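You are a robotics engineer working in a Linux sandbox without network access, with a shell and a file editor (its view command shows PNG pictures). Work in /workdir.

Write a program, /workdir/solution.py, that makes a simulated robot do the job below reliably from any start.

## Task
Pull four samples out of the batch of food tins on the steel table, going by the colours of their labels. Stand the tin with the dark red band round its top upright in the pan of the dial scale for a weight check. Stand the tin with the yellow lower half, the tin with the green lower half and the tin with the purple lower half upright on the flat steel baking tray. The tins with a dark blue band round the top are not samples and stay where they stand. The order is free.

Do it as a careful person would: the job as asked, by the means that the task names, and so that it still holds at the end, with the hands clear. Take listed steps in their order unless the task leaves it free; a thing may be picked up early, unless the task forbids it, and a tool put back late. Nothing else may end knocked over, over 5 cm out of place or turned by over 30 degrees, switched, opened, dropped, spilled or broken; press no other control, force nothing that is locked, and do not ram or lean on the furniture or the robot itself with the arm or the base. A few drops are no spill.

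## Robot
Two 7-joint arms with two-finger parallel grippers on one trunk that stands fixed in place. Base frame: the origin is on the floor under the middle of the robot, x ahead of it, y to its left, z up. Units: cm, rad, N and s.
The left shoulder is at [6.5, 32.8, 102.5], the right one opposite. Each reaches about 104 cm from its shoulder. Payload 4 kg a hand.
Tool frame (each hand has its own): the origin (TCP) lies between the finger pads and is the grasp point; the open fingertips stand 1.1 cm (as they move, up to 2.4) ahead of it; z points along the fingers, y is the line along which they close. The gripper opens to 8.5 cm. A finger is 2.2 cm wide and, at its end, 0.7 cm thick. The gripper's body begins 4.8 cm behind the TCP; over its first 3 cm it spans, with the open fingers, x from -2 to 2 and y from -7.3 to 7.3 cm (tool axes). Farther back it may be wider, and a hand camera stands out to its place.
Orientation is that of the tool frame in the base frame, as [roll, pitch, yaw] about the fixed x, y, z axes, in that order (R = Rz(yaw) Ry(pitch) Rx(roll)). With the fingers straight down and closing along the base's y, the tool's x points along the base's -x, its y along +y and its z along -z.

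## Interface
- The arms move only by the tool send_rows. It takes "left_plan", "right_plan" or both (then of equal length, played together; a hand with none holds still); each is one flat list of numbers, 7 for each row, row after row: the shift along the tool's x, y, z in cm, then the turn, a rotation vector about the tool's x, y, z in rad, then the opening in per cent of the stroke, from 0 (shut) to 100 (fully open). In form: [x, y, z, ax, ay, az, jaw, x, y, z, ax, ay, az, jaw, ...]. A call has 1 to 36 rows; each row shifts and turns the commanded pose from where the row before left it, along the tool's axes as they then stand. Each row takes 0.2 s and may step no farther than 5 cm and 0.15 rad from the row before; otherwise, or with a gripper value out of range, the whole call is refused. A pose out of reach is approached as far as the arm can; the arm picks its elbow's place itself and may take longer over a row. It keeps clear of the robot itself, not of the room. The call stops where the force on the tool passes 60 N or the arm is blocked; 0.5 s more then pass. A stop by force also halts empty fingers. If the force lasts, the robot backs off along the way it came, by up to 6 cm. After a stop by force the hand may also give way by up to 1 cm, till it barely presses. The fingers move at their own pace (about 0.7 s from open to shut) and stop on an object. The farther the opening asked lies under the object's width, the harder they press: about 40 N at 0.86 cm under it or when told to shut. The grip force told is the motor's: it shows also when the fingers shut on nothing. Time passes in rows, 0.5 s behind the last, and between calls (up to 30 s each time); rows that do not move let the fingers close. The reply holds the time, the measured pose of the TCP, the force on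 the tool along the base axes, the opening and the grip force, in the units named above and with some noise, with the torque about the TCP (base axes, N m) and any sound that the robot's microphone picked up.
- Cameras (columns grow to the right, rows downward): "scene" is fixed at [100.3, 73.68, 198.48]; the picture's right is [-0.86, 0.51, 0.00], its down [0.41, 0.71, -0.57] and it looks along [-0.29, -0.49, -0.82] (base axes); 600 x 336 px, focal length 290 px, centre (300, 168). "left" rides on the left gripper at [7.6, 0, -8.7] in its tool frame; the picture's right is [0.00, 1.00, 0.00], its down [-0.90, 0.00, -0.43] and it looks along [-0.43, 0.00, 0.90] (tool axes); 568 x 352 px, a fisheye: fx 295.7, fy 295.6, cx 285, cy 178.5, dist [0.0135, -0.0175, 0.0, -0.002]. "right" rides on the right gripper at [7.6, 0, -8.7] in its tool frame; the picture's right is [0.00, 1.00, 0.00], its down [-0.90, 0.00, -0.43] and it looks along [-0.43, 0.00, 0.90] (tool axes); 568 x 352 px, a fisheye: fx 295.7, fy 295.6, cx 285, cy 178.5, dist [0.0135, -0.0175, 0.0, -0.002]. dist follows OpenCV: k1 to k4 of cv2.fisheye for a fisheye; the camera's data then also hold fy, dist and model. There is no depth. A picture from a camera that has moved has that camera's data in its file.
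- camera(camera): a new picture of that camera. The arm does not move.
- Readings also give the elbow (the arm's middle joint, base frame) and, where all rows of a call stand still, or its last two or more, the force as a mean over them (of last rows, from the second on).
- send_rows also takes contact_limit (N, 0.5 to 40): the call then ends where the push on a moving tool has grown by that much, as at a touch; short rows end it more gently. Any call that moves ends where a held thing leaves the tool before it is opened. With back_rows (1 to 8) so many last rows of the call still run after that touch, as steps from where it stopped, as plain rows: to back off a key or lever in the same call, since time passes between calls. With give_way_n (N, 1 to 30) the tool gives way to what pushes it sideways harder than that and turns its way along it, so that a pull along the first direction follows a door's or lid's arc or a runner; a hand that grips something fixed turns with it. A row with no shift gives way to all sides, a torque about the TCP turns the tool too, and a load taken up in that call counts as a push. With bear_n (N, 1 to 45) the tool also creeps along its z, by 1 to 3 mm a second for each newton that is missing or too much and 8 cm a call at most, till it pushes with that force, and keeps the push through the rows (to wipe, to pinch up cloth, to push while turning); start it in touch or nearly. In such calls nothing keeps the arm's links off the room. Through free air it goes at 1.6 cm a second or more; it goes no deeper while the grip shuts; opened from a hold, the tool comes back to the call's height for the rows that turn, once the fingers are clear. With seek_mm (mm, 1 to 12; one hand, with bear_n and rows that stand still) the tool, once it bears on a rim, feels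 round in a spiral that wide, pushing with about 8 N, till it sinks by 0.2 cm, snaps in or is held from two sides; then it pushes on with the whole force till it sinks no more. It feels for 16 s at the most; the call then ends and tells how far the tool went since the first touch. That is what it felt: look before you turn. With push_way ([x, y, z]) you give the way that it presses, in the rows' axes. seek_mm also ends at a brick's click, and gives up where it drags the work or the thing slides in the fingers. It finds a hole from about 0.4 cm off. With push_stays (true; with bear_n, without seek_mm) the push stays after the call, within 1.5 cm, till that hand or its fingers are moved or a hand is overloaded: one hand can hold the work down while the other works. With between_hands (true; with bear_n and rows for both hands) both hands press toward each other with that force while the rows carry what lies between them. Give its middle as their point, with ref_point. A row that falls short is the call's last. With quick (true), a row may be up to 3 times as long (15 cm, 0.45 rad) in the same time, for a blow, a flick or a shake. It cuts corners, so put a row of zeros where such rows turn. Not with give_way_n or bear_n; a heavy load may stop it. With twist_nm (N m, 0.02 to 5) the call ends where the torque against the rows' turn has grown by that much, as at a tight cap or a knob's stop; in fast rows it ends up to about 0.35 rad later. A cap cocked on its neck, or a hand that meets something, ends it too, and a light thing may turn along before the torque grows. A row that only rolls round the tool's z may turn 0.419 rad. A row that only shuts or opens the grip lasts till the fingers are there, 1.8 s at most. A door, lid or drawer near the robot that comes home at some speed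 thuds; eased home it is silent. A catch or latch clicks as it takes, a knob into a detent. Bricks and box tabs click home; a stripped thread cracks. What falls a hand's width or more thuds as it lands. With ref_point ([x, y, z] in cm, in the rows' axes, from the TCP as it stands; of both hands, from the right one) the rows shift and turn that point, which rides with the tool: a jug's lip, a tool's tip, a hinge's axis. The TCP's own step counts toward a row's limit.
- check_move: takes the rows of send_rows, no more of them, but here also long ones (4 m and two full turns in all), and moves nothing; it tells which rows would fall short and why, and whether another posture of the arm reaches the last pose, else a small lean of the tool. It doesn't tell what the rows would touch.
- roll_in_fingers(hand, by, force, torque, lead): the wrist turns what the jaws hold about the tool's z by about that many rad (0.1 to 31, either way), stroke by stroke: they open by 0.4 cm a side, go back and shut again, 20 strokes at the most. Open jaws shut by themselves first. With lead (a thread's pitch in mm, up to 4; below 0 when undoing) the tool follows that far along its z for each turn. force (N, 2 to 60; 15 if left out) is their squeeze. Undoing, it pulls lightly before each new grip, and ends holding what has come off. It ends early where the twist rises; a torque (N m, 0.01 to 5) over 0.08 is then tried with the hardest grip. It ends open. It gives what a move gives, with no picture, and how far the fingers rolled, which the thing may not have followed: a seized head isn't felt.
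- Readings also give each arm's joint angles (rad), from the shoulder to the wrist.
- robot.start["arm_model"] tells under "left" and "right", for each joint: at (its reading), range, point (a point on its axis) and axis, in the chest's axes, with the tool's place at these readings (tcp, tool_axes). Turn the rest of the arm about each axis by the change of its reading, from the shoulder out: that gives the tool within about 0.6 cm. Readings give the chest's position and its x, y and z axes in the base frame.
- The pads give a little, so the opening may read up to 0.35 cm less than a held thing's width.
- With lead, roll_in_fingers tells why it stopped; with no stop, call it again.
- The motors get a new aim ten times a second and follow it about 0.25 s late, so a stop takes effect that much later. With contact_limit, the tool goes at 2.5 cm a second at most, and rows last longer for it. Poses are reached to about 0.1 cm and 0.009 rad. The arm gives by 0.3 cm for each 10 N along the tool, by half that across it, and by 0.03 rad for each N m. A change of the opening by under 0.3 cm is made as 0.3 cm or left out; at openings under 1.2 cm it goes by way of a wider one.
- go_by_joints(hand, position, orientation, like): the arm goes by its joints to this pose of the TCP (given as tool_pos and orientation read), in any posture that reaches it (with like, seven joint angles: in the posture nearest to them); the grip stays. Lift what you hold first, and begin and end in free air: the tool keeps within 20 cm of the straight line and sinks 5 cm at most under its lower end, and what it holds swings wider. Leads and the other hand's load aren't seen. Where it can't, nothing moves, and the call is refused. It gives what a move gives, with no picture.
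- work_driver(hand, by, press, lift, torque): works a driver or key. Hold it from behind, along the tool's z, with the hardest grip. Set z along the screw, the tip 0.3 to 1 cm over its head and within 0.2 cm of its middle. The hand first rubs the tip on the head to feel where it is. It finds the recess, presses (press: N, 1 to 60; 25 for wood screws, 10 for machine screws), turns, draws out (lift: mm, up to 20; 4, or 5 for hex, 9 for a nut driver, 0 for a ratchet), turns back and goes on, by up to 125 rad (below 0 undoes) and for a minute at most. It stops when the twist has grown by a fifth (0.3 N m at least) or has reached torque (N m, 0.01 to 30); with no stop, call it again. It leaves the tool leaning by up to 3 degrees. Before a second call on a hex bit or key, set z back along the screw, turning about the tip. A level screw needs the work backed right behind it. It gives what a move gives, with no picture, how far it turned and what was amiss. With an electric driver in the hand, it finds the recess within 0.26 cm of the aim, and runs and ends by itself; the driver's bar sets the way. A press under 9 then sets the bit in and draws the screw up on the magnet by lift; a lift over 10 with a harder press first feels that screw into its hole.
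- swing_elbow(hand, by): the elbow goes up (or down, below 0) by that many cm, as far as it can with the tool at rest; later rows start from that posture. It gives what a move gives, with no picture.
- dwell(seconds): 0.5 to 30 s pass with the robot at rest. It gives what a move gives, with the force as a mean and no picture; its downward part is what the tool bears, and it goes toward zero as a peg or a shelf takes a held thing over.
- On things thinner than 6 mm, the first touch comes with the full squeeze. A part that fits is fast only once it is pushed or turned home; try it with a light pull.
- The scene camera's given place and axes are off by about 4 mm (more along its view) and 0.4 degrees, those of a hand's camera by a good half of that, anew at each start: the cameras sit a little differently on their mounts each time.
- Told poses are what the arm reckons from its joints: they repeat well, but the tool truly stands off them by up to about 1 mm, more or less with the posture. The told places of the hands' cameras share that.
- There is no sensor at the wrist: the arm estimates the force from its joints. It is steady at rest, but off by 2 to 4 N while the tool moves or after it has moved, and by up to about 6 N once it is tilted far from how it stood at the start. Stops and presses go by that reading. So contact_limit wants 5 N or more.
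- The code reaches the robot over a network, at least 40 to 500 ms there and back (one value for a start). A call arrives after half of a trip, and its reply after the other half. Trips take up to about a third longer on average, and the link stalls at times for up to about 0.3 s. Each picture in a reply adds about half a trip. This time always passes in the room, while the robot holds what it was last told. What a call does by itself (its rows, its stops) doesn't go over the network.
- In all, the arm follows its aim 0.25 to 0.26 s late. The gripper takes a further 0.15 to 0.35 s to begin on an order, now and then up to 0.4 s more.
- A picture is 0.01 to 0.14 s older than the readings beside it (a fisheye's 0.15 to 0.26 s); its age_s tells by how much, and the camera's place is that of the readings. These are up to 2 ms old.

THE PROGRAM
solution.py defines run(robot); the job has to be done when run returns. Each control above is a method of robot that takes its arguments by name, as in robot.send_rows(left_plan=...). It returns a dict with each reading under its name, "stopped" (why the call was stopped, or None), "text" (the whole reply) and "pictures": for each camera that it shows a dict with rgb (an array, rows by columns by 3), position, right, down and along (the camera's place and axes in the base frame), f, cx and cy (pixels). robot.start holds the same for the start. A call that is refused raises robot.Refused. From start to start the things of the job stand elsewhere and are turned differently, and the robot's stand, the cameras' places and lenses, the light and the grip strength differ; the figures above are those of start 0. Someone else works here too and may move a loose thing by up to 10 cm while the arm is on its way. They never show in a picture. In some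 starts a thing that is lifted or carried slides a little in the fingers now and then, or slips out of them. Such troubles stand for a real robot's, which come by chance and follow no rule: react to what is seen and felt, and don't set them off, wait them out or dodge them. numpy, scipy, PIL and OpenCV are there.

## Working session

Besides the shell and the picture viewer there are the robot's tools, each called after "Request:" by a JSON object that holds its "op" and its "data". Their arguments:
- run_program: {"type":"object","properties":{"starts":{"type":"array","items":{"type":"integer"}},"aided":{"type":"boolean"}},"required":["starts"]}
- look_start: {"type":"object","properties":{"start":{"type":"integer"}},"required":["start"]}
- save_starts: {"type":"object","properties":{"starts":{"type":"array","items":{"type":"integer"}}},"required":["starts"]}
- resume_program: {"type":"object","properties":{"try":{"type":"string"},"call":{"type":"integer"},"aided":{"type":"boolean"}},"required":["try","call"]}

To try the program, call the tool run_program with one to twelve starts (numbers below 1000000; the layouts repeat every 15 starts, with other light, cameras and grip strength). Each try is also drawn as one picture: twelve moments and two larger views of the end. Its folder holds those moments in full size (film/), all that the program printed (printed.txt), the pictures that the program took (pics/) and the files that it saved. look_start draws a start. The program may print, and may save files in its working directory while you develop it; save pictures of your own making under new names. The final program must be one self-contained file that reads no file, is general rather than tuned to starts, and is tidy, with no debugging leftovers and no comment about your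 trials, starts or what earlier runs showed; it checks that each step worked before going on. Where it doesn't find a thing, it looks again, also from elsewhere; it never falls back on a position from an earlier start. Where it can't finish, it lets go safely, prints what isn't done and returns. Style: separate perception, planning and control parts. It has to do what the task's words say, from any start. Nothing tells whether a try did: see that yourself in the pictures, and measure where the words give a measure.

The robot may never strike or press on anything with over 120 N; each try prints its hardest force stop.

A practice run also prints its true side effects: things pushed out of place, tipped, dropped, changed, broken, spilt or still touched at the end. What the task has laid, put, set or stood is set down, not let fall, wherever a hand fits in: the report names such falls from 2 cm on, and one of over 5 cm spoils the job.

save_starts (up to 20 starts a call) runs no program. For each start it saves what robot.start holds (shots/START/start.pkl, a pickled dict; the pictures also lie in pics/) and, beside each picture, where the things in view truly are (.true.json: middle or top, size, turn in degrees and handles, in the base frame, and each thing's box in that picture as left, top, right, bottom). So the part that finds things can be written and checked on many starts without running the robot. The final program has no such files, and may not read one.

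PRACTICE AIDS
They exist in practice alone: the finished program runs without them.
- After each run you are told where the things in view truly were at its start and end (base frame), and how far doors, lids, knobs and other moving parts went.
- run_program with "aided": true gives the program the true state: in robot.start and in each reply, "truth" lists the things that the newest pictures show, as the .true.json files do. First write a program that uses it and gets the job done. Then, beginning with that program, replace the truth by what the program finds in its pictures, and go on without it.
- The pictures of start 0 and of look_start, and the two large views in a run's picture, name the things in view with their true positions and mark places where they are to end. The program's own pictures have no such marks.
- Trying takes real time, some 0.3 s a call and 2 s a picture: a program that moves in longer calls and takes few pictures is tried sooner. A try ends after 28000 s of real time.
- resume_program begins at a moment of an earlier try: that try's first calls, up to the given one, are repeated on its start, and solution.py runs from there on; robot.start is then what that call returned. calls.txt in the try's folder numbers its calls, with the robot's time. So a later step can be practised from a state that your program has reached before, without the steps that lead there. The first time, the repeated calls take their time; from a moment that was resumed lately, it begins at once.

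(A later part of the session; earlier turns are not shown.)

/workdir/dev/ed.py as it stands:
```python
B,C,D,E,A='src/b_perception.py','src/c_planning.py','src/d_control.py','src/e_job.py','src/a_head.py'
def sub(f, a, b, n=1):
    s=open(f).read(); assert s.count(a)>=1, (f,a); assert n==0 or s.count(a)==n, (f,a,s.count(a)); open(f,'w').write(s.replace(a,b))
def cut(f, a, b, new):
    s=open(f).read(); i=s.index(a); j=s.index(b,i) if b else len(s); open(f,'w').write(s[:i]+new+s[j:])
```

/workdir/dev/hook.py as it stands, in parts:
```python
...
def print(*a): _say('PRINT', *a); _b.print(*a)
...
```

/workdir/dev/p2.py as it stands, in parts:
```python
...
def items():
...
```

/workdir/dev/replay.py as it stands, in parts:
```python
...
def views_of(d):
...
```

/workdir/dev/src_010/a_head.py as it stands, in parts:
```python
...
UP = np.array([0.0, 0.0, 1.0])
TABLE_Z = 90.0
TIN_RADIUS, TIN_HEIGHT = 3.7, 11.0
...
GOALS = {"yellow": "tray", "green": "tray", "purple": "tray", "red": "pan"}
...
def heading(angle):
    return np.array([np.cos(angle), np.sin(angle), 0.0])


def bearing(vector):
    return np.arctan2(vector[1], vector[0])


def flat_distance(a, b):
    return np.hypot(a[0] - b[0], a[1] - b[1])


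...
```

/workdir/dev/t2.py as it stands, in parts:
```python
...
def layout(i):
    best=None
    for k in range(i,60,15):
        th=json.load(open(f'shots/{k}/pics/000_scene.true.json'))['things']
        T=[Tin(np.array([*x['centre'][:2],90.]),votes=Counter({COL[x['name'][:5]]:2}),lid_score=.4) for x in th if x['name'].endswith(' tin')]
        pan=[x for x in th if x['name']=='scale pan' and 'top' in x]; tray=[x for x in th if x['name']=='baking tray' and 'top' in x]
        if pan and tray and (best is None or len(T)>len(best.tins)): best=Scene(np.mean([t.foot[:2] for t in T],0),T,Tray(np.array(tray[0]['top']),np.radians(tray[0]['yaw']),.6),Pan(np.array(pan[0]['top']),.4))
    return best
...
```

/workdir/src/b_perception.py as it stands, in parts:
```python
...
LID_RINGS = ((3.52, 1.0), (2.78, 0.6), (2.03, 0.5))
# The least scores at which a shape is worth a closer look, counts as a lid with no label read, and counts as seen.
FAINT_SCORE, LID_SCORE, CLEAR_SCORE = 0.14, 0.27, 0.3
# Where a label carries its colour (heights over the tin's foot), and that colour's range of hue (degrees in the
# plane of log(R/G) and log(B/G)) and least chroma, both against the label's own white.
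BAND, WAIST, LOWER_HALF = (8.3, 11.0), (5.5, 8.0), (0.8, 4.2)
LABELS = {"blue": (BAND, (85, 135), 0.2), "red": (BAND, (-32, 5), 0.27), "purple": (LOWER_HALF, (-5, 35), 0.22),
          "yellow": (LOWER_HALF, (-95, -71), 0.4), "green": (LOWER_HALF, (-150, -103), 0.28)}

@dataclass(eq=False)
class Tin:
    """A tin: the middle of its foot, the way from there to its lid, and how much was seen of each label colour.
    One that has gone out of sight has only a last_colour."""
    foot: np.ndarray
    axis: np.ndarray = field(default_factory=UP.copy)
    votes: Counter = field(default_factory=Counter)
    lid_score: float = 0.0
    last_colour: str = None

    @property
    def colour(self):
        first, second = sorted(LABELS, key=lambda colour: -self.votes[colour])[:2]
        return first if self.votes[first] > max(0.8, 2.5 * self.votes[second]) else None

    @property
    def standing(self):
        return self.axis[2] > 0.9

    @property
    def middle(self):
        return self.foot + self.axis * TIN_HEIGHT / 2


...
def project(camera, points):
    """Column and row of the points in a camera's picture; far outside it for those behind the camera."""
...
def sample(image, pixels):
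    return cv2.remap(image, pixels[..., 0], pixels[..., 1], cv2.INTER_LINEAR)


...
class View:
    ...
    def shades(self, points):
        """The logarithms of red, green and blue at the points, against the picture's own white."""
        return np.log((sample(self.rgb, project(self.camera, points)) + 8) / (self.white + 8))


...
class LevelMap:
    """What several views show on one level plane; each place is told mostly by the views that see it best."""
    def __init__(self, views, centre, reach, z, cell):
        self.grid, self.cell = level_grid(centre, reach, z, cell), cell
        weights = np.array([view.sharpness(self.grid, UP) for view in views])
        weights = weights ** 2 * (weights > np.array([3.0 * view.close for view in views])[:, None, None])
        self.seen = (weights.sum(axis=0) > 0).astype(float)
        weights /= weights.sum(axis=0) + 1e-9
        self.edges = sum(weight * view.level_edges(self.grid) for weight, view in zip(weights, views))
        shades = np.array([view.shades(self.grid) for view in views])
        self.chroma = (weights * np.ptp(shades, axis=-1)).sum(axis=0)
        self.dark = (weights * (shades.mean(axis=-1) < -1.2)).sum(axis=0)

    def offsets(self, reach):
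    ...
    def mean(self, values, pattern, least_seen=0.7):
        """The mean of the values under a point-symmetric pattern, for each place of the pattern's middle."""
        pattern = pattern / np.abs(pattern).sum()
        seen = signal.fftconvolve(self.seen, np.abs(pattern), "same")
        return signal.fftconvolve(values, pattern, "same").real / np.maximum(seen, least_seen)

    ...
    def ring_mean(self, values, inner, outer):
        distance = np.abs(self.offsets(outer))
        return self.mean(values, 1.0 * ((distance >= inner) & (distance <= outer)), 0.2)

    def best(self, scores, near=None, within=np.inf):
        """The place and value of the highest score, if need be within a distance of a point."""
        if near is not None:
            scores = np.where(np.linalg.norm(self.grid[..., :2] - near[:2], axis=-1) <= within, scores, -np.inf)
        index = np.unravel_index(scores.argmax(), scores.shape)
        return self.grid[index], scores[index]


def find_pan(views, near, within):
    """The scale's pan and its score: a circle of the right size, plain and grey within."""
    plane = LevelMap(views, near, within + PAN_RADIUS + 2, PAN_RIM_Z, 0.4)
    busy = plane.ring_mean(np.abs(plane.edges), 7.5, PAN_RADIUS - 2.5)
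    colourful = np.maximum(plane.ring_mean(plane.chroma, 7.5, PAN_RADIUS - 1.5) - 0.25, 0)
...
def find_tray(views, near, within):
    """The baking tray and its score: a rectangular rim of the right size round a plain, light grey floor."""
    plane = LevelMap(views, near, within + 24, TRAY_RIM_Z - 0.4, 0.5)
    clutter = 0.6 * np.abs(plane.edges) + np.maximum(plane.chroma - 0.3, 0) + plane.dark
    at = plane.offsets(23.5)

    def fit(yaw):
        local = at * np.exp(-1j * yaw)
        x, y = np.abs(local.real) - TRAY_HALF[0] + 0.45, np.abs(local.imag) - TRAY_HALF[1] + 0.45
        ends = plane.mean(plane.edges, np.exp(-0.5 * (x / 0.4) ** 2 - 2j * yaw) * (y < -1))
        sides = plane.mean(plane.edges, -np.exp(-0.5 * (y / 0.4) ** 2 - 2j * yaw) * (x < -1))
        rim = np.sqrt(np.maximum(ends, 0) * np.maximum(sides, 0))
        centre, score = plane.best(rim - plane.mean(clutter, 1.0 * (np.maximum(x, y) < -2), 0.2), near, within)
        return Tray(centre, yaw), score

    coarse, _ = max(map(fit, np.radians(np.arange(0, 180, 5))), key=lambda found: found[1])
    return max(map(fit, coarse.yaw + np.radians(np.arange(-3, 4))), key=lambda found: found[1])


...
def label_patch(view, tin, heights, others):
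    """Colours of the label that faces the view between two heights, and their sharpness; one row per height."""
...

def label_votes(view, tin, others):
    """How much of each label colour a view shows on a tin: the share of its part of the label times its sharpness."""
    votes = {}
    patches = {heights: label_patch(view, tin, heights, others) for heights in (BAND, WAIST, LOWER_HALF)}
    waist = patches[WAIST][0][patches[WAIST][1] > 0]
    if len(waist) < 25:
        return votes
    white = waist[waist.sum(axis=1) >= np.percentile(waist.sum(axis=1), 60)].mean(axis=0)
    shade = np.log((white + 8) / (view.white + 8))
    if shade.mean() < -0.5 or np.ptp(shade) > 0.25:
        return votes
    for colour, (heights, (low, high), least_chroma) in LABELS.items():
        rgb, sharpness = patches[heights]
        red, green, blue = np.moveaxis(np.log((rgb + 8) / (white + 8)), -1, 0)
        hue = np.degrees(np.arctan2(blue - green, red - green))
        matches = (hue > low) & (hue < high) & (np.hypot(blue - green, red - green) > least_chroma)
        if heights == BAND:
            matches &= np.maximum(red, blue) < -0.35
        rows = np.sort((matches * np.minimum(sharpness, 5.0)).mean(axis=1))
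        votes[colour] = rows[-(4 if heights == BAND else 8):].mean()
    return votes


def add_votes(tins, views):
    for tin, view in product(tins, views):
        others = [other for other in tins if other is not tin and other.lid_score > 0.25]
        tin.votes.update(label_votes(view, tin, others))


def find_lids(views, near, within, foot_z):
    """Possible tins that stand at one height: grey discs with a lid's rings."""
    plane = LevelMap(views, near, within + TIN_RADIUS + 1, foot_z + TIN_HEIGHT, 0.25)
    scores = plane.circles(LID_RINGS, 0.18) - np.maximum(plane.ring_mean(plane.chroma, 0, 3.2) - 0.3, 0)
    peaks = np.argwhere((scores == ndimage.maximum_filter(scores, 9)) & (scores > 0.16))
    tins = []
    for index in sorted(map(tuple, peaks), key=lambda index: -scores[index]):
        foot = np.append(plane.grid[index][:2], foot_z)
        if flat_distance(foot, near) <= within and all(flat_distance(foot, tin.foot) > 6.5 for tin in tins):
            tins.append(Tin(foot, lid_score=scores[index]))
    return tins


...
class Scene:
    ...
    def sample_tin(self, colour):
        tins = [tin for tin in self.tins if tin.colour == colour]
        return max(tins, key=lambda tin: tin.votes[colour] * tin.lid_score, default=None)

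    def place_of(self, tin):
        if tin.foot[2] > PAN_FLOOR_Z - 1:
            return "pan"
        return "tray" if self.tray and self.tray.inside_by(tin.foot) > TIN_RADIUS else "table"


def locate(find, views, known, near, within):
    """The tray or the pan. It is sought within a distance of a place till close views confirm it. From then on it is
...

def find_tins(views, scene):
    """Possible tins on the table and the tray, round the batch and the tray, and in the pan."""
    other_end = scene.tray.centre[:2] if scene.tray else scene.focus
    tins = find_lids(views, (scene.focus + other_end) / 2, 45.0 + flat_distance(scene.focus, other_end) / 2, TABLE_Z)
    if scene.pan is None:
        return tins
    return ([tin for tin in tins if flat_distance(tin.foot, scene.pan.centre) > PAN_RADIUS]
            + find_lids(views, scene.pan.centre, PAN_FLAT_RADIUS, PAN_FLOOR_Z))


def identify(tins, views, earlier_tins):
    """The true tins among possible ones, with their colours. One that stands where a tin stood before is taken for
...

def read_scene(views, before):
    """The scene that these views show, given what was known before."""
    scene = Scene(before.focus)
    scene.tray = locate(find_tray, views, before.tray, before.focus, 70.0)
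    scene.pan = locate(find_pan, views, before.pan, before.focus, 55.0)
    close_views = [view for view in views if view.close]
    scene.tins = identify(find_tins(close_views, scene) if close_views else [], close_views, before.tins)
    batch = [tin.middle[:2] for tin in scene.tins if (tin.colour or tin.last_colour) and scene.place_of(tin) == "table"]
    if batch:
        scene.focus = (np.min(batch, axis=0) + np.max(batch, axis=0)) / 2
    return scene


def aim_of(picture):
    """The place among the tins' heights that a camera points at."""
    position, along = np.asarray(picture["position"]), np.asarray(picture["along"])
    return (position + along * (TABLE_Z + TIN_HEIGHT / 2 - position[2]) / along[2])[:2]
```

Request:
{"op": "run_program", "data": {"starts": [0,1,2,3], "aided": true}}

```text
start 0: the program ran to its end; ended at 661 s after 383 calls; force stops 0; side effects: tin tipped; tin tipped; tin tipped; scale pan was pushed out of place; tin was dropped, not set down; tin was dropped, not set down; picture: runs/011_start0/film.png
truly, at the start (base frame, cm): peach halves tin middle [71.2, 10.7, 95.5], turned -114.0 degrees; scale pan top [83.7, -11.3, 112.8], turned 135.0 degrees; sweetcorn tin middle [60.8, 18.8, 95.5], turned -40.0 degrees; baking tray top [87.6, 42.5, 90.4], turned 47.0 degrees; garden peas tin middle [43.9, 8.6, 95.5], turned 60.0 degrees; black cherries tin middle [57.9, -5.0, 95.5], turned -4.0 degrees; coconut milk tin middle [58.7, -20.5, 95.5], turned 135.0 degrees; coconut milk tin middle [49.5, -11.3, 95.5], turned 135.0 degrees; coconut milk tin middle [40.3, -2.1, 95.5], turned 135.0 degrees
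truly, at the end (base frame, cm): peach halves tin middle [85.9, 10.9, 93.7], turned -91.0 degrees; scale pan top [67.6, 23.4, 93.8], turned 162.0 degrees; sweetcorn tin middle [60.2, 15.4, 93.7], turned -132.0 degrees; baking tray top [87.8, 42.7, 90.4], turned 47.0 degrees; garden peas tin middle [43.9, 8.6, 95.5], turned 60.0 degrees; black cherries tin middle [58.1, 7.2, 93.7], turned -129.0 degrees; coconut milk tin middle [40.3, -2.1, 95.5], turned 135.0 degrees; first aid box door middle [65.1, -36.9, 159.8], turned to 0.0 degrees (shut 0.0, open 110.0); coconut milk tin middle [58.7, -20.5, 95.5], turned 135.0 degrees; coconut milk tin middle [49.5, -11.3, 95.5], turned 135.0 degrees; fire blanket middle [53.2, -56.1, 162.6], slid to 0.0 (shut 0.0, open 20.0)
truly, parts that move: first aid box door turns from 0 (shut) to 110 (open) degrees: 0 at the start, 0 to 0 on the way, 0 at the end; fire blanket slides from 0 (shut) to 200 (open) mm: 0 at the start, 0 to 0 on the way, 0 at the end; dial scale needle turns from -60 (shut) to 380 (open) degrees: -0 at the start, -16 to -0 on the way, -16 at the end; dial scale cradle slides from -2 (shut) to 16 (open) mm: -0 at the start, -0.7 to -0 on the way, -0.7 at the end
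high red [70.6, 10.9, 130.3] [('peach', [85.9, 10.9, 93.7], 90, -91.0)]
trayrim the left hand didn't get where it was going (stopped in row 7 (left hand): the held thing left the tool; the commanded pose is now the measured one)
rim yellow [74.9, 0.4, 130.3] [('peach', [85.9, 10.9, 93.7], 90, -91.0), ('sweet', [60.2, 14.8, 93.7], 90, -133.0)]
slope purple [74.1, -9.0, 130.3] [('peach', [85.9, 10.9, 93.7], 90, -91.0), ('sweet', [60.2, 15.4, 93.7], 90, -132.0), ('black', [58.1, 7.2, 93.7], 90, -129.0)]
cpu 130 pics 72 t 660.8

start 1: the program ran to its end; ended at 492 s after 271 calls; force stops 0; side effects: tin tipped; scale pan was pushed out of place; tin was dropped, not set down; tin was dropped, not set down; scale pan was dropped, not set down; garden peas tin was let fall 32 cm into its place; picture: runs/011_start1/film.png
truly, at the start (base frame, cm): peach halves tin middle [65.6, 3.5, 95.5], turned -137.0 degrees; scale pan top [80.2, -14.8, 112.8], turned 135.0 degrees; sweetcorn tin middle [62.1, 14.3, 95.5], turned -129.0 degrees; baking tray top [78.2, 30.0, 90.4], turned 135.0 degrees; garden peas tin middle [46.1, 9.3, 95.5], turned -94.0 degrees; black cherries tin middle [52.6, -3.4, 95.5], turned -55.0 degrees; coconut milk tin middle [55.2, -24.0, 95.5], turned 135.0 degrees; coconut milk tin middle [46.0, -14.8, 95.5], turned 135.0 degrees; coconut milk tin middle [36.8, -5.7, 95.5], turned 135.0 degrees; dial scale cradle middle [80.2, -14.8, 112.0], slid to -0.0 (shut -0.2, open 1.6); scale pan middle [80.2, -14.8, 114.7], turned 135.0 degrees; dial scale middle [80.2, -11.8, 99.8], turned -180.0 degrees; dial scale needle middle [80.2, -3.5, 100.7], turned to -0.0 degrees (shut -60.0, open 380.0)
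truly, at the end (base frame, cm): peach halves tin middle [64.7, 4.4, 95.5], turned -138.0 degrees; scale pan top [59.6, 1.9, 101.4], turned 128.0 degrees; sweetcorn tin middle [62.7, 16.9, 95.5], turned 125.0 degrees; baking tray top [78.2, 30.0, 90.4], turned 135.0 degrees; garden peas tin middle [47.9, 9.7, 95.5], turned -94.0 degrees; black cherries tin middle [52.6, -3.4, 95.5], turned -55.0 degrees; coconut milk tin middle [36.8, -5.7, 95.5], turned 135.0 degrees; coconut milk tin middle [55.2, -24.0, 95.5], turned 135.0 degrees; coconut milk tin middle [46.0, -14.8, 95.5], turned 135.0 degrees; first aid box door middle [61.5, -40.4, 159.8], turned to 0.0 degrees (shut 0.0, open 110.0); scale pan middle [59.6, 1.9, 103.3], turned 128.0 degrees; fire blanket middle [49.6, -59.7, 162.6], slid to 0.0 (shut 0.0, open 20.0)
truly, parts that move: dial scale cradle slides from -2 (shut) to 16 (open) mm: -0 at the start, -0.7 to -0 on the way, -0.7 at the end; dial scale needle turns from -60 (shut) to 380 (open) degrees: -0 at the start, -16 to -0 on the way, -15.9 at the end; first aid box door turns from 0 (shut) to 110 (open) degrees: 0 at the start, 0 to 0 on the way, 0 at the end; fire blanket slides from 0 (shut) to 200 (open) mm: 0 at the start, 0 to 0 on the way, 0 at the end
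high green [46.0, 8.8, 130.3] [('garde', [47.9, 9.7, 95.5], 0, -94.0)]
trayrim the left hand didn't get where it was going (stopped in row 6 (left hand): the held thing left the tool; the commanded pose is now the measured one)
rim yellow [72.4, -2.5, 130.3] [('sweet', [62.7, 16.9, 95.5], 180, 125.0)]
none slope
cpu 90 pics 53 t 491.9

start 2: the program ran to its end; ended at 518 s after 283 calls; force stops 0; side effects: tin tipped; tin tipped; tin on the floor; scale pan was pushed out of place; tin was dropped, not set down; tin was dropped, not set down; picture: runs/011_start2/film.png
truly, at the start (base frame, cm): peach halves tin middle [63.1, -6.3, 95.5], turned 108.0 degrees; scale pan top [80.2, -21.9, 112.8], turned 135.0 degrees; sweetcorn tin middle [56.4, 6.6, 95.5], turned -140.0 degrees; baking tray top [78.2, 22.9, 90.4], turned 135.0 degrees; garden peas tin middle [45.2, 2.8, 95.5], turned -58.0 degrees; black cherries tin middle [52.3, -13.6, 95.5], turned 44.0 degrees; coconut milk tin middle [55.2, -31.1, 95.5], turned 135.0 degrees; coconut milk tin middle [46.0, -21.9, 95.5], turned 135.0 degrees; coconut milk tin middle [36.8, -12.7, 95.5], turned 135.0 degrees; dial scale cradle middle [80.2, -21.9, 112.0], slid to -0.0 (shut -0.2, open 1.6); scale pan middle [80.2, -21.9, 114.7], turned 135.0 degrees; dial scale middle [80.2, -18.9, 99.8], turned -180.0 degrees; dial scale needle middle [80.2, -10.5, 100.7], turned to -0.0 degrees (shut -60.0, open 380.0)
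truly, at the end (base frame, cm): scale pan top [57.0, -9.6, 90.4], turned -177.0 degrees; sweetcorn tin middle [57.8, 7.8, 95.5], turned -132.0 degrees; baking tray top [78.2, 22.9, 90.4], turned 135.0 degrees; garden peas tin middle [47.1, 6.9, 95.5], turned -50.0 degrees; black cherries tin middle [59.2, -9.6, 94.1], turned 1.0 degrees; coconut milk tin middle [44.8, -22.6, 95.5], turned 136.0 degrees; coconut milk tin middle [55.2, -31.1, 95.5], turned 135.0 degrees; coconut milk tin middle [36.8, -12.7, 95.5], turned 135.0 degrees; first aid box door middle [61.5, -47.5, 159.8], turned to 0.0 degrees (shut 0.0, open 110.0)
truly, parts that move: dial scale cradle slides from -2 (shut) to 16 (open) mm: -0 at the start, -0.7 to -0 on the way, -0.7 at the end; dial scale needle turns from -60 (shut) to 380 (open) degrees: -0 at the start, -15.9 to -0 on the way, -15.9 at the end; first aid box door turns from 0 (shut) to 110 (open) degrees: 0 at the start, 0 to 0 on the way, 0 at the end
high green [45.1, 2.4, 130.3] [('garde', [49.8, 4.5, 95.5], 0, -47.0)]
trayrim the left hand didn't get where it was going (stopped in row 6 (left hand): the held thing left the tool; the commanded pose is now the measured one)
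rim red [69.4, -12.0, 130.3] [('peach', [51.8, -3.5, 93.7], 90, -143.0)]
slope purple [70.8, -19.1, 130.3] [('peach', [68.3, -20.0, 3.7], 90, -51.0), ('black', [58.8, -9.6, 94.1], 90, 1.0)]
cpu 84 pics 52 t 517.5

start 3: the program ran to its end; ended at 655 s after 384 calls; force stops 0; side effects: scale pan tipped; tin tipped; tin tipped; tin tipped; tin tipped; tin on the floor; picture: runs/011_start3/film.png
truly, at the start (base frame, cm): peach halves tin middle [64.3, -5.9, 95.5], turned -62.0 degrees; scale pan top [80.2, -21.9, 112.8], turned 135.0 degrees; sweetcorn tin middle [51.3, 8.7, 95.5], turned 96.0 degrees; baking tray top [77.7, 25.8, 90.4], turned 49.0 degrees; garden peas tin middle [48.1, -2.8, 95.5], turned 46.0 degrees; black cherries tin middle [56.8, -13.8, 95.5], turned -62.0 degrees; coconut milk tin middle [46.0, -21.9, 95.5], turned 135.0 degrees; coconut milk tin middle [55.2, -31.1, 95.5], turned 135.0 degrees; coconut milk tin middle [36.8, -12.7, 95.5], turned 135.0 degrees; dial scale cradle middle [80.2, -21.9, 112.0], slid to -0.0 (shut -0.2, open 1.6); scale pan middle [80.2, -21.9, 114.7], turned 135.0 degrees
truly, at the end (base frame, cm): peach halves tin middle [53.0, -5.3, 93.7], turned 92.0 degrees; scale pan top [71.9, -0.7, 97.0], turned -137.0 degrees; sweetcorn tin middle [2.4, 64.6, 3.7], turned -48.0 degrees; baking tray top [77.7, 25.9, 90.4], turned 48.0 degrees; garden peas tin middle [39.0, 0.1, 93.7], turned 34.0 degrees; black cherries tin middle [61.3, -25.3, 93.7], turned 70.0 degrees; coconut milk tin middle [46.0, -21.9, 95.5], turned 135.0 degrees; coconut milk tin middle [55.1, -31.2, 95.5], turned 135.0 degrees; coconut milk tin middle [36.8, -12.7, 95.5], turned 135.0 degrees; first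 aid box door middle [61.5, -47.5, 159.8], turned to 0.0 degrees (shut 0.0, open 110.0)
truly, parts that move: dial scale cradle slides from -2 (shut) to 16 (open) mm: -0 at the start, -0.7 to -0 on the way, -0.7 at the end; first aid box door turns from 0 (shut) to 110 (open) degrees: 0 at the start, 0 to 0 on the way, 0 at the end; dial scale needle turns from -60 (shut) to 380 (open) degrees: -0 at the start, -15.9 to -0 on the way, -15.9 at the end
high green [48.3, -2.9, 130.3] [('garde', [39.0, 0.1, 93.7], 90, 34.0)]
trayrim yellow [62.2, 13.6, 105.1] [('sweet', [58.4, 4.9, 93.7], 90, 152.0), ('garde', [39.0, 0.1, 93.7], 90, 34.0)]
rim purple [66.6, -17.2, 130.3] [('sweet', [58.4, 4.9, 93.7], 90, 152.0), ('garde', [39.0, 0.1, 93.7], 90, 34.0), ('black', [61.3, -25.3, 93.7], 90, 70.0)]
slope red [72.2, -13.1, 130.3] [('peach', [53.0, -5.3, 93.7], 90, 92.0), ('sweet', [2.4, 64.6, 3.7], 90, -48.0), ('garde', [39.0, 0.1, 93.7], 90, 34.0), ('black', [61.3, -25.3, 93.7], 90, 70.0)]
cpu 110 pics 69 t 654.6
```

```bash
cd /workdir; for r in 011_start0 011_start1 011_start2 010_start111 010_start112; do echo == $r; grep -B3 "left the tool" runs/$r/log.txt | grep send | sed -E 's/ q \[.*e \[[^]]*\]//' | cut -c1-150; done; sed -n 1,3p runs/011_start0/calls.txt | cut -c1-200
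```

```text
== 011_start0
  #120 send 224.5 l [60.7, 18.7, 104.3] F [0.6, 2.4, -1.0] w 8.53  
  #121 send 227.5 l [60.8, 18.8, 98.3] F [0.6, 1.3, -0.6] w 8.53  
  #122 send 229.3 l [60.8, 18.8, 98.3] F [0.3, 1.3, -0.4] w 7.34  
  #123 send 231.4 l [60.8, 18.7, 105.1] F [1.4, 0.5, -1.9] w 0.72 stopped in row 7 (left hand): the held thing left the tool; the commanded p 
== 011_start1
  #81 send 164.8 l [62.1, 14.2, 104.3] F [1.4, -0.2, -1.2] w 8.52  
  #82 send 168.1 l [62.0, 14.2, 98.2] F [2.2, -1.5, -0.8] w 8.52  
  #83 send 169.9 l [62.0, 14.2, 98.2] F [2.2, -1.4, -0.9] w 7.4  
  #84 send 171.7 l [62.0, 14.3, 104.9] F [1.8, -0.4, -1.1] w 6.12 stopped in row 6 (left hand): the held thing left the tool; the commanded p 
== 011_start2
  #77 send 158.7 l [63.1, -6.2, 104.4] F [-0.8, 0.5, 0.5] w 8.52  
  #78 send 162.0 l [63.2, -6.3, 98.4] F [0.2, 0.4, 1.2] w 8.52  
  #79 send 164.0 l [63.2, -6.3, 98.4] F [0.6, 0.3, 1.2] w 7.33  
  #80 send 165.8 l [63.2, -6.2, 105.0] F [-0.5, 0.2, 1.0] w 6.21 stopped in row 6 (left hand): the held thing left the tool; the commanded p 
== 010_start111
  #54 send 99.7 l [65.6, 20.3, 104.3] F [-1.3, 1.3, 0.0] w 8.51  
  #55 send 102.8 l [65.6, 20.2, 98.4] F [-1.9, -0.2, 1.0] w 8.51  
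  #56 send 104.8 l [65.6, 20.3, 98.4] F [-2.2, -0.5, 0.7] w 7.33  
  #57 send 106.7 l [65.6, 20.2, 105.2] F [-0.2, 0.9, 0.0] w 6.27 stopped in row 7 (left hand): the held thing left the tool; the commanded p 
  #117 send 212.4 l [53.7, 2.6, 105.3] F [-1.4, -0.6, -1.3] w 7.33  
  #119 send 213.6 l [53.6, 2.7, 105.0] F [-0.2, 0.4, -0.7] w 0.0 stopped in row 1 (left hand): the held thing left the tool; the commanded p 
== 010_start112
  #86 send 155.9 l [45.0, 0.6, 104.4] F [0.9, 0.7, 4.4] w 8.47  
  #87 send 159.1 l [45.1, 0.6, 98.2] F [-0.1, 0.5, 1.8] w 8.47  
  #88 send 161.0 l [45.1, 0.6, 98.3] F [-0.2, 1.3, 1.8] w 7.37  
  #89 send 162.9 l [45.0, 0.7, 104.8] F [2.0, 1.1, 1.2] w 0.29 stopped in row 6 (left hand): the held thing left the tool; the commanded p 
  #105 send 187.5 l [45.8, 0.9, 105.1] F [0.3, 1.3, -2.9] w 7.39  
  #107 send 190.8 l [56.8, 18.3, 105.2] F [-0.2, 0.0, 3.8] w 2.31 stopped in row 11 (left hand): the held thing left the tool; the commanded  
1 2.8 s send_rows
2 12.3 s go_by_joints
3 15.1 s send_rows
```

View /workdir/runs/011_start3/film.png

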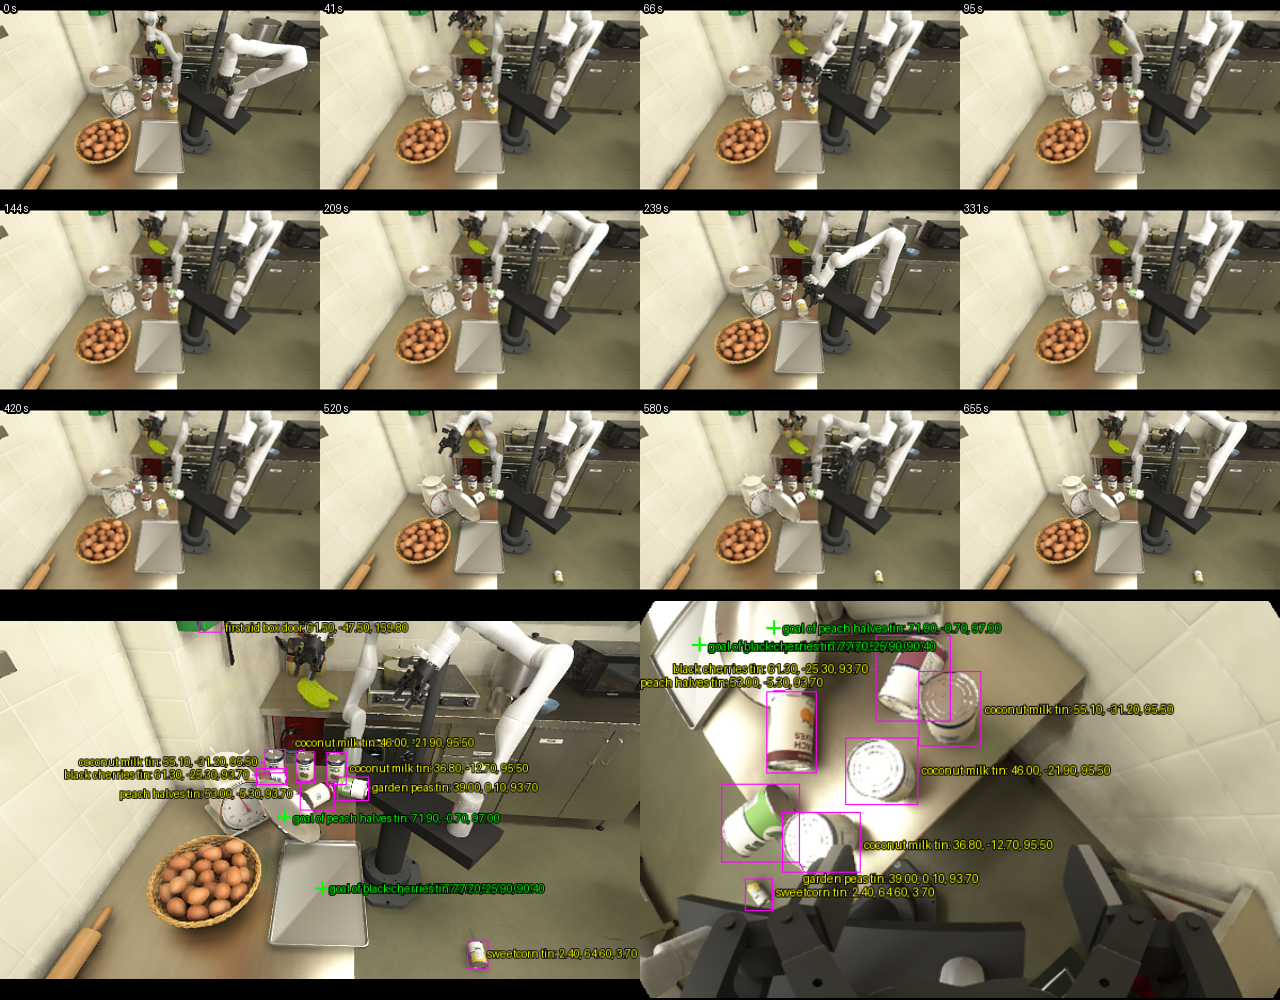

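```bash
cd /workdir; python - <<'P'
import sys; sys.path.insert(0,'dev')
from ed import *
cut(B,'def label_votes(','def add_votes(','''def has_colour(colour, shades):
    """Which of these logarithms of red, green and blue, taken against white, are a label's colour."""
    heights, (low, high), least_chroma = LABELS[colour]
    red, green, blue = np.moveaxis(shades, -1, 0)
    hue = np.degrees(np.arctan2(blue - green, red - green))
    matches = (hue > low) & (hue < high) & (np.hypot(blue - green, red - green) > least_chroma)
    return matches & (np.maximum(red, blue) < -0.35) if heights == BAND else matches


def label_votes(view, tin, others):
    """How much of each label colour a view shows on a tin: the share of its part of the label times its sharpness."""
    votes = {}
    patches = {heights: label_patch(view, tin, heights, others) for heights in (BAND, WAIST, LOWER_HALF)}
    waist = patches[WAIST][0][patches[WAIST][1] > 0]
    if len(waist) < 25:
        return votes
    white = waist[waist.sum(axis=1) >= np.percentile(waist.sum(axis=1), 60)].mean(axis=0)
    shade = np.log((white + 8) / (view.white + 8))
    if shade.mean() < -0.5 or np.ptp(shade) > 0.25:
        return votes
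    for colour, (heights, *_) in LABELS.items():
        rgb, sharpness = patches[heights]
        matches = has_colour(colour, np.log((rgb + 8) / (white + 8)))
        rows = np.sort((matches * np.minimum(sharpness, 5.0)).mean(axis=1))
        votes[colour] = rows[-(4 if heights == BAND else 8):].mean()
    return votes


''')
sub(B,'''        shades = np.array([view.shades(self.grid) for view in views])
        self.chroma = (weights * np.ptp(shades, axis=-1)).sum(axis=0)
        self.dark = (weights * (shades.mean(axis=-1) < -1.2)).sum(axis=0)
''','''        self.weights, self.shades = weights, np.array([view.shades(self.grid) for view in views])
        self.chroma = self.blend(np.ptp(self.shades, axis=-1))

    def blend(self, values):
        """One map out of a map for each view."""
        return (self.weights * values).sum(axis=0)
''')
sub(B,"np.maximum(plane.chroma - 0.3, 0) + plane.dark","np.maximum(plane.chroma - 0.3, 0) + dark")
sub(B,"    clutter = 0.6 *","    dark = plane.blend(plane.shades.mean(axis=-1) < -1.2)\n    clutter = 0.6 *")
sub(B,'''@dataclass
class Scene:''','''def outline_scores(view, middles, yaws, blur):
    """How well edges run along the outlines of lying tins with these middles and yaws, and how much of each is seen."""
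    axes = np.column_stack([np.cos(yaws), np.sin(yaws), np.zeros_like(yaws)])
    towards = view.position - middles
    towards -= (towards * axes).sum(axis=1, keepdims=True) * axes
    distance = np.linalg.norm(towards, axis=1, keepdims=True)
    run, end = np.linspace(-0.92, 0.92, 12), np.ones(12)
    along = np.r_[run, run, end, -end] * (TIN_HEIGHT / 2 - 0.1)
    angles = np.r_[end, -end, run, run] * np.arccos(TIN_RADIUS / distance)
    front, side = (TIN_RADIUS / distance * way for way in (towards, np.cross(axes, towards)))
    pixels = project(view.camera, middles[:, None] + along[:, None] * axes[:, None]
                     + np.cos(angles)[..., None] * front[:, None] + np.sin(angles)[..., None] * side[:, None])
    du, dv = np.gradient(pixels.reshape(-1, 4, 12, 2), axis=2).reshape(-1, 48, 2).transpose(2, 0, 1)
    tensor = cv2.GaussianBlur(view.tensor, (0, 0), blur * view.camera["f"] / distance.mean())
    xx, xy, yy = np.moveaxis(sample(tensor, pixels), -1, 0)
    fits = ((xx - yy) * (dv * dv - du * du) - 4 * xy * du * dv) / (du * du + dv * dv + 1e-9)
    seen = sample(view.usable, pixels)
    return (fits * seen).mean(axis=1), seen.mean(axis=1)


def fit_lying(views, middle, yaw, within, turn):
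    """The lying tin that fits the views best, within a distance and a turn of a guess."""
    weights = np.array([view.sharpness(middle[None, None], UP).item() ** 2 + 1e-9 for view in views])
    best = np.append(middle, yaw)
    for step, reach, turn_step, turn_reach in ((0.5, within, 0.15, turn), (0.1, 0.6, 0.03, 0.15)):
        shifts = np.arange(-reach, reach + step / 2, step)
        tries = best + np.array(list(product(shifts, shifts, [0], np.arange(-turn_reach, turn_reach, turn_step))))
        fits, seen = np.average([outline_scores(view, tries[:, :3], tries[:, 3], 0.1 + 0.3 * step) for view in views],
                                axis=0, weights=weights)
        scores = fits / np.maximum(seen, 0.7)
        best = tries[scores.argmax()]
    return Tin(best[:3] - heading(best[3]) * TIN_HEIGHT / 2, heading(best[3]), score=scores.max())


def find_lying(views, colour, near, within, standing):
    """A tin of this colour that has fallen over: a patch of the colour, with a tin's outline and label round it."""
    plane = LevelMap(views, near, within, TABLE_Z + TIN_RADIUS + 2.0, 0.5)
    patches = plane.ring_mean(plane.blend(has_colour(colour, plane.shades)), 0, 2.5)
    peaks = np.argwhere((patches == ndimage.maximum_filter(patches, 13)) & (patches > 0.15))
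    found = []
    for index in sorted(map(tuple, peaks), key=lambda index: -patches[index])[:4]:
        fitted = fit_lying(views, plane.grid[index] - 2.0 * UP, 0.0, 6.0, np.pi / 2)
        found += [fitted, Tin(2 * fitted.middle - fitted.foot, -fitted.axis, score=fitted.score)]
    for tin, view in product(found, views):
        tin.votes.update(label_votes(view, tin, standing))
    return found


@dataclass
class Scene:''')
for f in (B,'dev/hook.py','dev/t2.py'): sub(f,'lid_score','score',0)
P
cat > dev/ly.py <<'P'
import sys; sys.path.insert(0,'dev')
exec(open('dev/replay.py').read().split("if __name__")[0])
COL={'peach':'red','cocon':'blue','sweet':'yellow','garde':'green','black':'purple'}
def surveys(d):
    out=[]
    for tag,v,e in views_of(d):
        if tag=='__init__': out.append([])
        if tag in('__init__','look_at'): out[-1].append((v,e))
    return out
def truth(S):
    T={}
    for v,e in S:
        for t in e['truth']:
            if t['name'].endswith(' tin'): T[(COL[t['name'][:5]],tuple(np.round(t['centre'][:2],-1)) if t['name'][:5]=='cocon' else 0)]=t
    return T
if __name__=='__main__':
  for d in sorted(sum((glob.glob('runs/'+p) for p in sys.argv[1:]),[])):
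    for k,S in enumerate(surveys(d)):
        T=truth(S); close=[v for v,e in S if v.close]
        st=[Tin(np.array([*t['centre'][:2],90.]),score=.4) for t in T.values() if t['tilt']<10]
        for (c,_),t in T.items():
            if not 80<t['tilt']<100 or t['centre'][2]<90: continue
            for n in (2,4):
                t0=time.time(); F=find_lying(close[:n],c,np.array([60.,5]),50.,st)
                F=sorted(F,key=lambda f:-f.score*(f.colour==c)-1e-3*f.score)
                print(d[5:],k,c,n,t['centre'][:2],t['yaw'],'|',' | '.join('%s %.0f %s s%.2f v%.1f'%(f.middle[:2]-t['centre'][:2],np.degrees(bearing(f.axis)),f.colour,f.score,f.votes[c]) for f in F[:2]),'%.1fs'%(time.time()-t0),flush=True)
P
(python dev/ly.py '011_start[02]' > dev/o1.txt 2>&1 &  python dev/ly.py '011_start3' > dev/o2.txt 2>&1; wait); cat dev/o1.txt dev/o2.txt | sed -E 's/\[ */[/g; s/  +/ /g'
```

```text
011_start0 1 red 2 [85.9, 10.9] -91.0 | 0.0s
011_start0 1 red 4 [85.9, 10.9] -91.0 | 0.1s
011_start0 2 red 2 [85.9, 10.9] -91.0 | [-66. -56.3] 65 None s0.42 v0.0 | [-66. -56.3] -115 None s0.42 v0.0 0.5s
011_start0 2 red 4 [85.9, 10.9] -91.0 | [-66. -56.3] 65 None s0.42 v0.0 | [-66. -56.3] -115 None s0.42 v0.0 0.9s
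011_start0 3 red 2 [85.9, 10.9] -91.0 | 0.0s
011_start0 3 red 4 [85.9, 10.9] -91.0 | [0.1 0.1] -1 red s0.63 v7.6 | [0.1 0.1] 179 purple s0.63 v0.0 0.5s
011_start0 3 yellow 2 [60.2, 14.8] -133.0 | [0. -0.4] -44 yellow s0.48 v2.9 | [25.8 -4. ] -2 red s0.62 v0.2 0.9s
011_start0 3 yellow 4 [60.2, 14.8] -133.0 | [-1.2 -1.6] -44 None s0.41 v0.0 | [-1.2 -1.6] 136 None s0.41 v0.0 1.7s
011_start0 4 red 2 [85.9, 10.9] -91.0 | [0.2 0.1] -1 red s0.65 v2.8 | [0.2 0.1] 179 None s0.65 v0.0 0.7s
011_start0 4 red 4 [85.9, 10.9] -91.0 | [0.2 0.1] -1 red s0.66 v4.2 | [0.2 0.1] 179 None s0.66 v0.0 1.4s
011_start0 4 yellow 2 [60.2, 15.4] -132.0 | [-3.8 3.9] -68 None s0.43 v0.0 | [-3.8 3.9] 112 None s0.43 v0.1 0.2s
011_start0 4 yellow 4 [60.2, 15.4] -132.0 | [-2.8 -2. ] -52 yellow s0.28 v4.5 | [-2.8 -2. ] 128 None s0.28 v0.0 0.5s
011_start0 4 purple 2 [58.1, 7.2] -129.0 | [0.1 -0.2] -38 purple s0.55 v3.4 | [0.1 -0.2] 142 None s0.55 v0.0 0.5s
011_start0 4 purple 4 [58.1, 7.2] -129.0 | [-0.1 0.1] -38 purple s0.57 v10.0 | [-0.1 0.1] 142 red s0.57 v0.0 0.9s
011_start2 3 red 2 [51.8, -3.5] -143.0 | [0. 0.] -52 red s0.54 v7.6 | [0. 0.] 128 None s0.54 v0.0 0.2s
011_start2 3 red 4 [51.8, -3.5] -143.0 | [-1. 1.5] -54 None s0.58 v1.9 | [-1. 1.5] 126 None s0.58 v0.0 0.4s
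011_start2 4 purple 2 [59.2, -9.6] 1.0 | [0.2 -0.3] 90 purple s0.58 v5.6 | [0.2 -0.3] -90 None s0.58 v0.0 0.4s
011_start2 4 purple 4 [59.2, -9.6] 1.0 | [0.1 -0.3] 90 purple s0.46 v10.3 | [0.1 -0.3] -90 red s0.46 v0.0 0.8s
011_start3 1 green 2 [39.0, 0.1] 34.0 | [0. 0.2] 123 green s0.50 v3.6 | [0. 0.2] -57 None s0.50 v0.0 0.3s
011_start3 1 green 4 [39.0, 0.1] 34.0 | [0.2 -0.2] 123 green s0.47 v11.1 | [0.2 -0.2] -57 None s0.47 v0.0 0.5s
011_start3 2 yellow 2 [58.4, 4.9] 152.0 | [0.1 -0.1] -117 yellow s0.72 v5.3 | [0.1 -0.1] 63 None s0.72 v0.0 0.9s
011_start3 2 yellow 4 [58.4, 4.9] 152.0 | [0.1 -0.1] -119 yellow s0.73 v11.4 | [0.1 -0.1] 61 None s0.73 v0.0 1.7s
011_start3 2 green 2 [39.0, 0.1] 34.0 | [0.2 -0.2] 123 green s0.46 v3.8 | [0.2 -0.2] -57 None s0.46 v0.0 0.3s
011_start3 2 green 4 [39.0, 0.1] 34.0 | [0.2 -0.3] 121 green s0.46 v11.2 | [0.2 -0.3] -59 None s0.46 v0.0 0.5s
011_start3 3 yellow 2 [58.4, 4.9] 152.0 | [0. -0.1] -119 yellow s0.68 v4.5 | [0. -0.1] 61 None s0.68 v0.0 0.9s
011_start3 3 yellow 4 [58.4, 4.9] 152.0 | [0.2 0. ] -119 yellow s0.67 v7.9 | [0.2 0. ] 61 None s0.67 v0.0 1.3s
011_start3 3 green 2 [39.0, 0.1] 34.0 | [0.2 -0.2] 123 green s0.51 v3.8 | [0.2 -0.2] -57 None s0.51 v0.0 0.2s
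011_start3 3 green 4 [39.0, 0.1] 34.0 | [0.1 -0. ] 121 green s0.56 v7.1 | [0.1 -0. ] -59 None s0.56 v0.0 0.5s
011_start3 3 purple 2 [61.3, -25.3] 70.0 | [-0. 0.2] 160 purple s0.59 v5.3 | [0. 0.2] -20 None s0.59 v0.0 0.2s
011_start3 3 purple 4 [61.3, -25.3] 70.0 | [-0.1 0.3] 160 purple s0.53 v9.9 | [-0.1 0.3] -20 red s0.53 v0.0 1.0s
011_start3 4 red 2 [53.0, -5.3] 92.0 | [-0.1 -0.1] -179 red s0.63 v5.5 | [-0.1 -0.1] 1 None s0.63 v0.0 0.6s
011_start3 4 red 4 [53.0, -5.3] 92.0 | [-0.2 0. ] -177 red s0.53 v14.1 | [-0.2 0. ] 3 None s0.53 v0.0 1.4s
011_start3 4 green 2 [39.0, 0.1] 34.0 | [0.3 -0.3] 123 green s0.50 v3.8 | [0.3 -0.3] -57 None s0.50 v0.0 0.2s
011_start3 4 green 4 [39.0, 0.1] 34.0 | [0.3 -0.3] 123 green s0.49 v11.1 | [0.3 -0.3] -57 None s0.49 v0.0 0.4s
011_start3 4 purple 2 [61.3, -25.3] 70.0 | [-0.2 0.3] 159 purple s0.44 v5.1 | [-8.4 19.9] 1 None s0.63 v0.0 0.8s
011_start3 4 purple 4 [61.3, -25.3] 70.0 | [-0.2 0.3] 159 purple s0.46 v11.3 | [-8.5 20. ] 3 None s0.53 v0.2 1.7s
```

```bash
cd /workdir; python - <<'P'
import sys; sys.path.insert(0,'dev')
from ed import *
cut(B,'def find_lying(','@dataclass\nclass Scene','''def find_lying(views, near, within, colour, others):
    """A tin of this colour that has fallen over, if any: a patch of the colour with a tin's outline and label."""
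    plane = LevelMap(views, near, within, TABLE_Z + TIN_RADIUS + 2.0, 0.5)
    patches = plane.ring_mean(plane.blend(has_colour(colour, plane.shades)), 0, 2.5)
    for place, _ in islice(plane.peaks(patches, 0.15), 4):
        tin = fit_lying(views, place - 2.0 * UP, 0.0, 6.0, np.pi / 2)
        both_ways = [tin, Tin(tin.foot + TIN_HEIGHT * tin.axis, -tin.axis, score=tin.score)]
        for each, view in product(both_ways, views):
            each.votes.update(label_votes(view, each, others))
        tin = max(both_ways, key=lambda each: max(each.votes.values(), default=0.0))
        if tin.colour == colour and tin.score > OUTLINE_SCORE:
            return tin
    return None


''')
sub(B,'''        return self.grid[index], scores[index]
''','''        return self.grid[index], scores[index]

    def peaks(self, scores, least):
        """The places and values of scores that are the highest round about, the best first."""
        top = (scores == ndimage.maximum_filter(scores, 9)) & (scores > least)
        return sorted(zip(self.grid[top], scores[top]), key=lambda peak: -peak[1])
''')
cut(B,"    peaks = np.argwhere((scores ==","    return tins\n",'''    tins = []
    for place, score in plane.peaks(scores, 0.16):
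        if flat_distance(place, near) <= within and all(flat_distance(place, tin.foot) > 6.5 for tin in tins):
            tins.append(Tin(place - TIN_HEIGHT * UP, score=score))
''')
sub(B,'''# The least scores at which a shape is worth a closer look, counts as a lid with no label read, and counts as seen.
FAINT_SCORE, LID_SCORE, CLEAR_SCORE = 0.14, 0.27, 0.3
''','''# The least scores at which a shape is worth a closer look, and at which it counts as seen. The lid of a tin whose
# label isn't read and the outline of a lying tin have their own.
FAINT_SCORE, CLEAR_SCORE, LID_SCORE, OUTLINE_SCORE = 0.14, 0.3, 0.27, 0.38
''')
sub(B,'''    @property
    def goals_confirmed(self):''','''    @property
    def area(self):
        """The middle and the radius of a circle well round the batch and the tray."""
        other_end = self.tray.centre[:2] if self.tray else self.focus
        return (self.focus + other_end) / 2, 45.0 + flat_distance(self.focus, other_end) / 2

    @property
    def goals_confirmed(self):''')
cut(B,'def find_tins(','    if scene.pan is None','''def find_standing(views, scene):
    """Possible tins that stand on the table, on the tray or in the pan."""
    tins = find_lids(views, *scene.area, TABLE_Z)
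''')
cut(B,'def read_scene(','def aim_of(','''def with_fallen(views, scene):
    """The scene's tins, together with those samples that are missing among them and are seen to lie."""
    tins = scene.tins
    for colour in GOALS:
        others = [tin for tin in tins if tin.colour]
        fallen = not scene.sample_tin(colour) and find_lying(views, *scene.area, colour, others)
        if fallen:
            tins = [fallen] + [tin for tin in tins if tin.colour or (
                tin.last_colour != colour and flat_distance(tin.middle, fallen.middle) > 2 * TIN_RADIUS)]
    return tins


def read_scene(views, before):
    """The scene that these views show, given what was known before."""
    scene = Scene(before.focus)
    scene.tray = locate(find_tray, views, before.tray, before.focus, 70.0)
    scene.pan = locate(find_pan, views, before.pan, before.focus, 55.0)
    close_views = [view for view in views if view.close]
    scene.tins = identify(find_standing(close_views, scene) if close_views else [], close_views, before.tins)
    if close_views and before.tins:
        scene.tins = with_fallen(close_views, scene)
    batch = [tin.middle[:2] for tin in scene.tins if (tin.colour or tin.last_colour) and scene.place_of(tin) == "table"]
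    if batch:
        scene.focus = (np.min(batch, axis=0) + np.max(batch, axis=0)) / 2
    return scene


''')
P
cat > dev/ly2.py <<'P'
import sys; sys.path.insert(0,'dev')
exec(open('dev/ly.py').read().split("if __name__")[0])
def fmt(s): return ' '.join('%s%s%s/%.2f/%.0f'%((t.colour or '?'+(t.last_colour or '??'))[:3],'' if t.standing else '_L%.0f'%np.degrees(bearing(t.axis)),np.round(t.middle[:2]).astype(int),t.score,max(t.votes.values(),default=0)) for t in s.tins if t.colour!='blue' and t.last_colour!='blue')
for d in sorted(sum((glob.glob('runs/'+p) for p in sys.argv[1:]),[])):
    SS=surveys(d); before=Scene(aim_of(SS[0][0][0].camera)); t0=time.time()
    for k,S in enumerate(SS):
        sc=before; 
        for n in range(1,len(S)+1):
            sc=read_scene([v for v,e in S[:n]],Scene(sc.focus,before.tins,sc.tray,sc.pan))
            if '011' in d:
                if n in(2,3,len(S)) and k: print(d[5:],k,n,fmt(sc),flush=True)
            elif any(not t.standing for t in sc.tins): print(d[5:],k,n,fmt(sc),flush=True)
        before=sc
    print(d,'%.0fs'%(time.time()-t0),flush=True)
P
(python dev/ly2.py '011_start[023]' '009_start[018]' > dev/o1.txt 2>&1 &  python dev/ly2.py '010*' > dev/o2.txt 2>&1; wait); cat dev/o1.txt dev/o2.txt | sed -E 's/\[ */[/g; s/  +/ /g'
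```

```text
Traceback (most recent call last):
 File "/workdir/dev/ly2.py", line 2, in <module>
 exec(open('dev/ly.py').read().split("if __name__")[0])
 ~~~~^^^^^^^^^^^^^^^^^^^^^^^^^^^^^^^^^^^^^^^^^^^^^^^^^^
 File "<string>", line 2
 exec(open('dev/replay.py').read().split("
 ^
SyntaxError: unterminated string literal (detected at line 2)
Traceback (most recent call last):
 File "/workdir/dev/ly2.py", line 2, in <module>
 exec(open('dev/ly.py').read().split("if __name__")[0])
 ~~~~^^^^^^^^^^^^^^^^^^^^^^^^^^^^^^^^^^^^^^^^^^^^^^^^^^
 File "<string>", line 2
 exec(open('dev/replay.py').read().split("
 ^
SyntaxError: unterminated string literal (detected at line 2)
```

```bash
cd /workdir; grep -n "def with_fallen\|def find_lying\|def find_standing\|def peaks" src/b_perception.py; sed -i 's/.read().split("if __name__")\[0\])/.read().rsplit("\\nif __name__",1)[0])/' dev/ly2.py; head -3 dev/ly2.py
(python dev/ly2.py '011_start[023]' '009_start[018]' > dev/o1.txt 2>&1 &  python dev/ly2.py '010*' > dev/o2.txt 2>&1; wait); cat dev/o1.txt dev/o2.txt | sed -E 's/\[ */[/g; s/  +/ /g'
```

```text
203:    def peaks(self, scores, least):
350:def find_lying(views, near, within, colour, others):
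409:def find_standing(views, scene):
437:def with_fallen(views, scene):
import sys; sys.path.insert(0,'dev')
exec(open('dev/ly.py').read().rsplit("\nif __name__",1)[0])
def fmt(s): return ' '.join('%s%s%s/%.2f/%.0f'%((t.colour or '?'+(t.last_colour or '??'))[:3],'' if t.standing else '_L%.0f'%np.degrees(bearing(t.axis)),np.round(t.middle[:2]).astype(int),t.score,max(t.votes.values(),default=0)) for t in s.tins if t.colour!='blue' and t.last_colour!='blue')
Still running in the background as job /tmp/bash_jobs.1000/ef1e7b4de9b4 (pid 3794).
```

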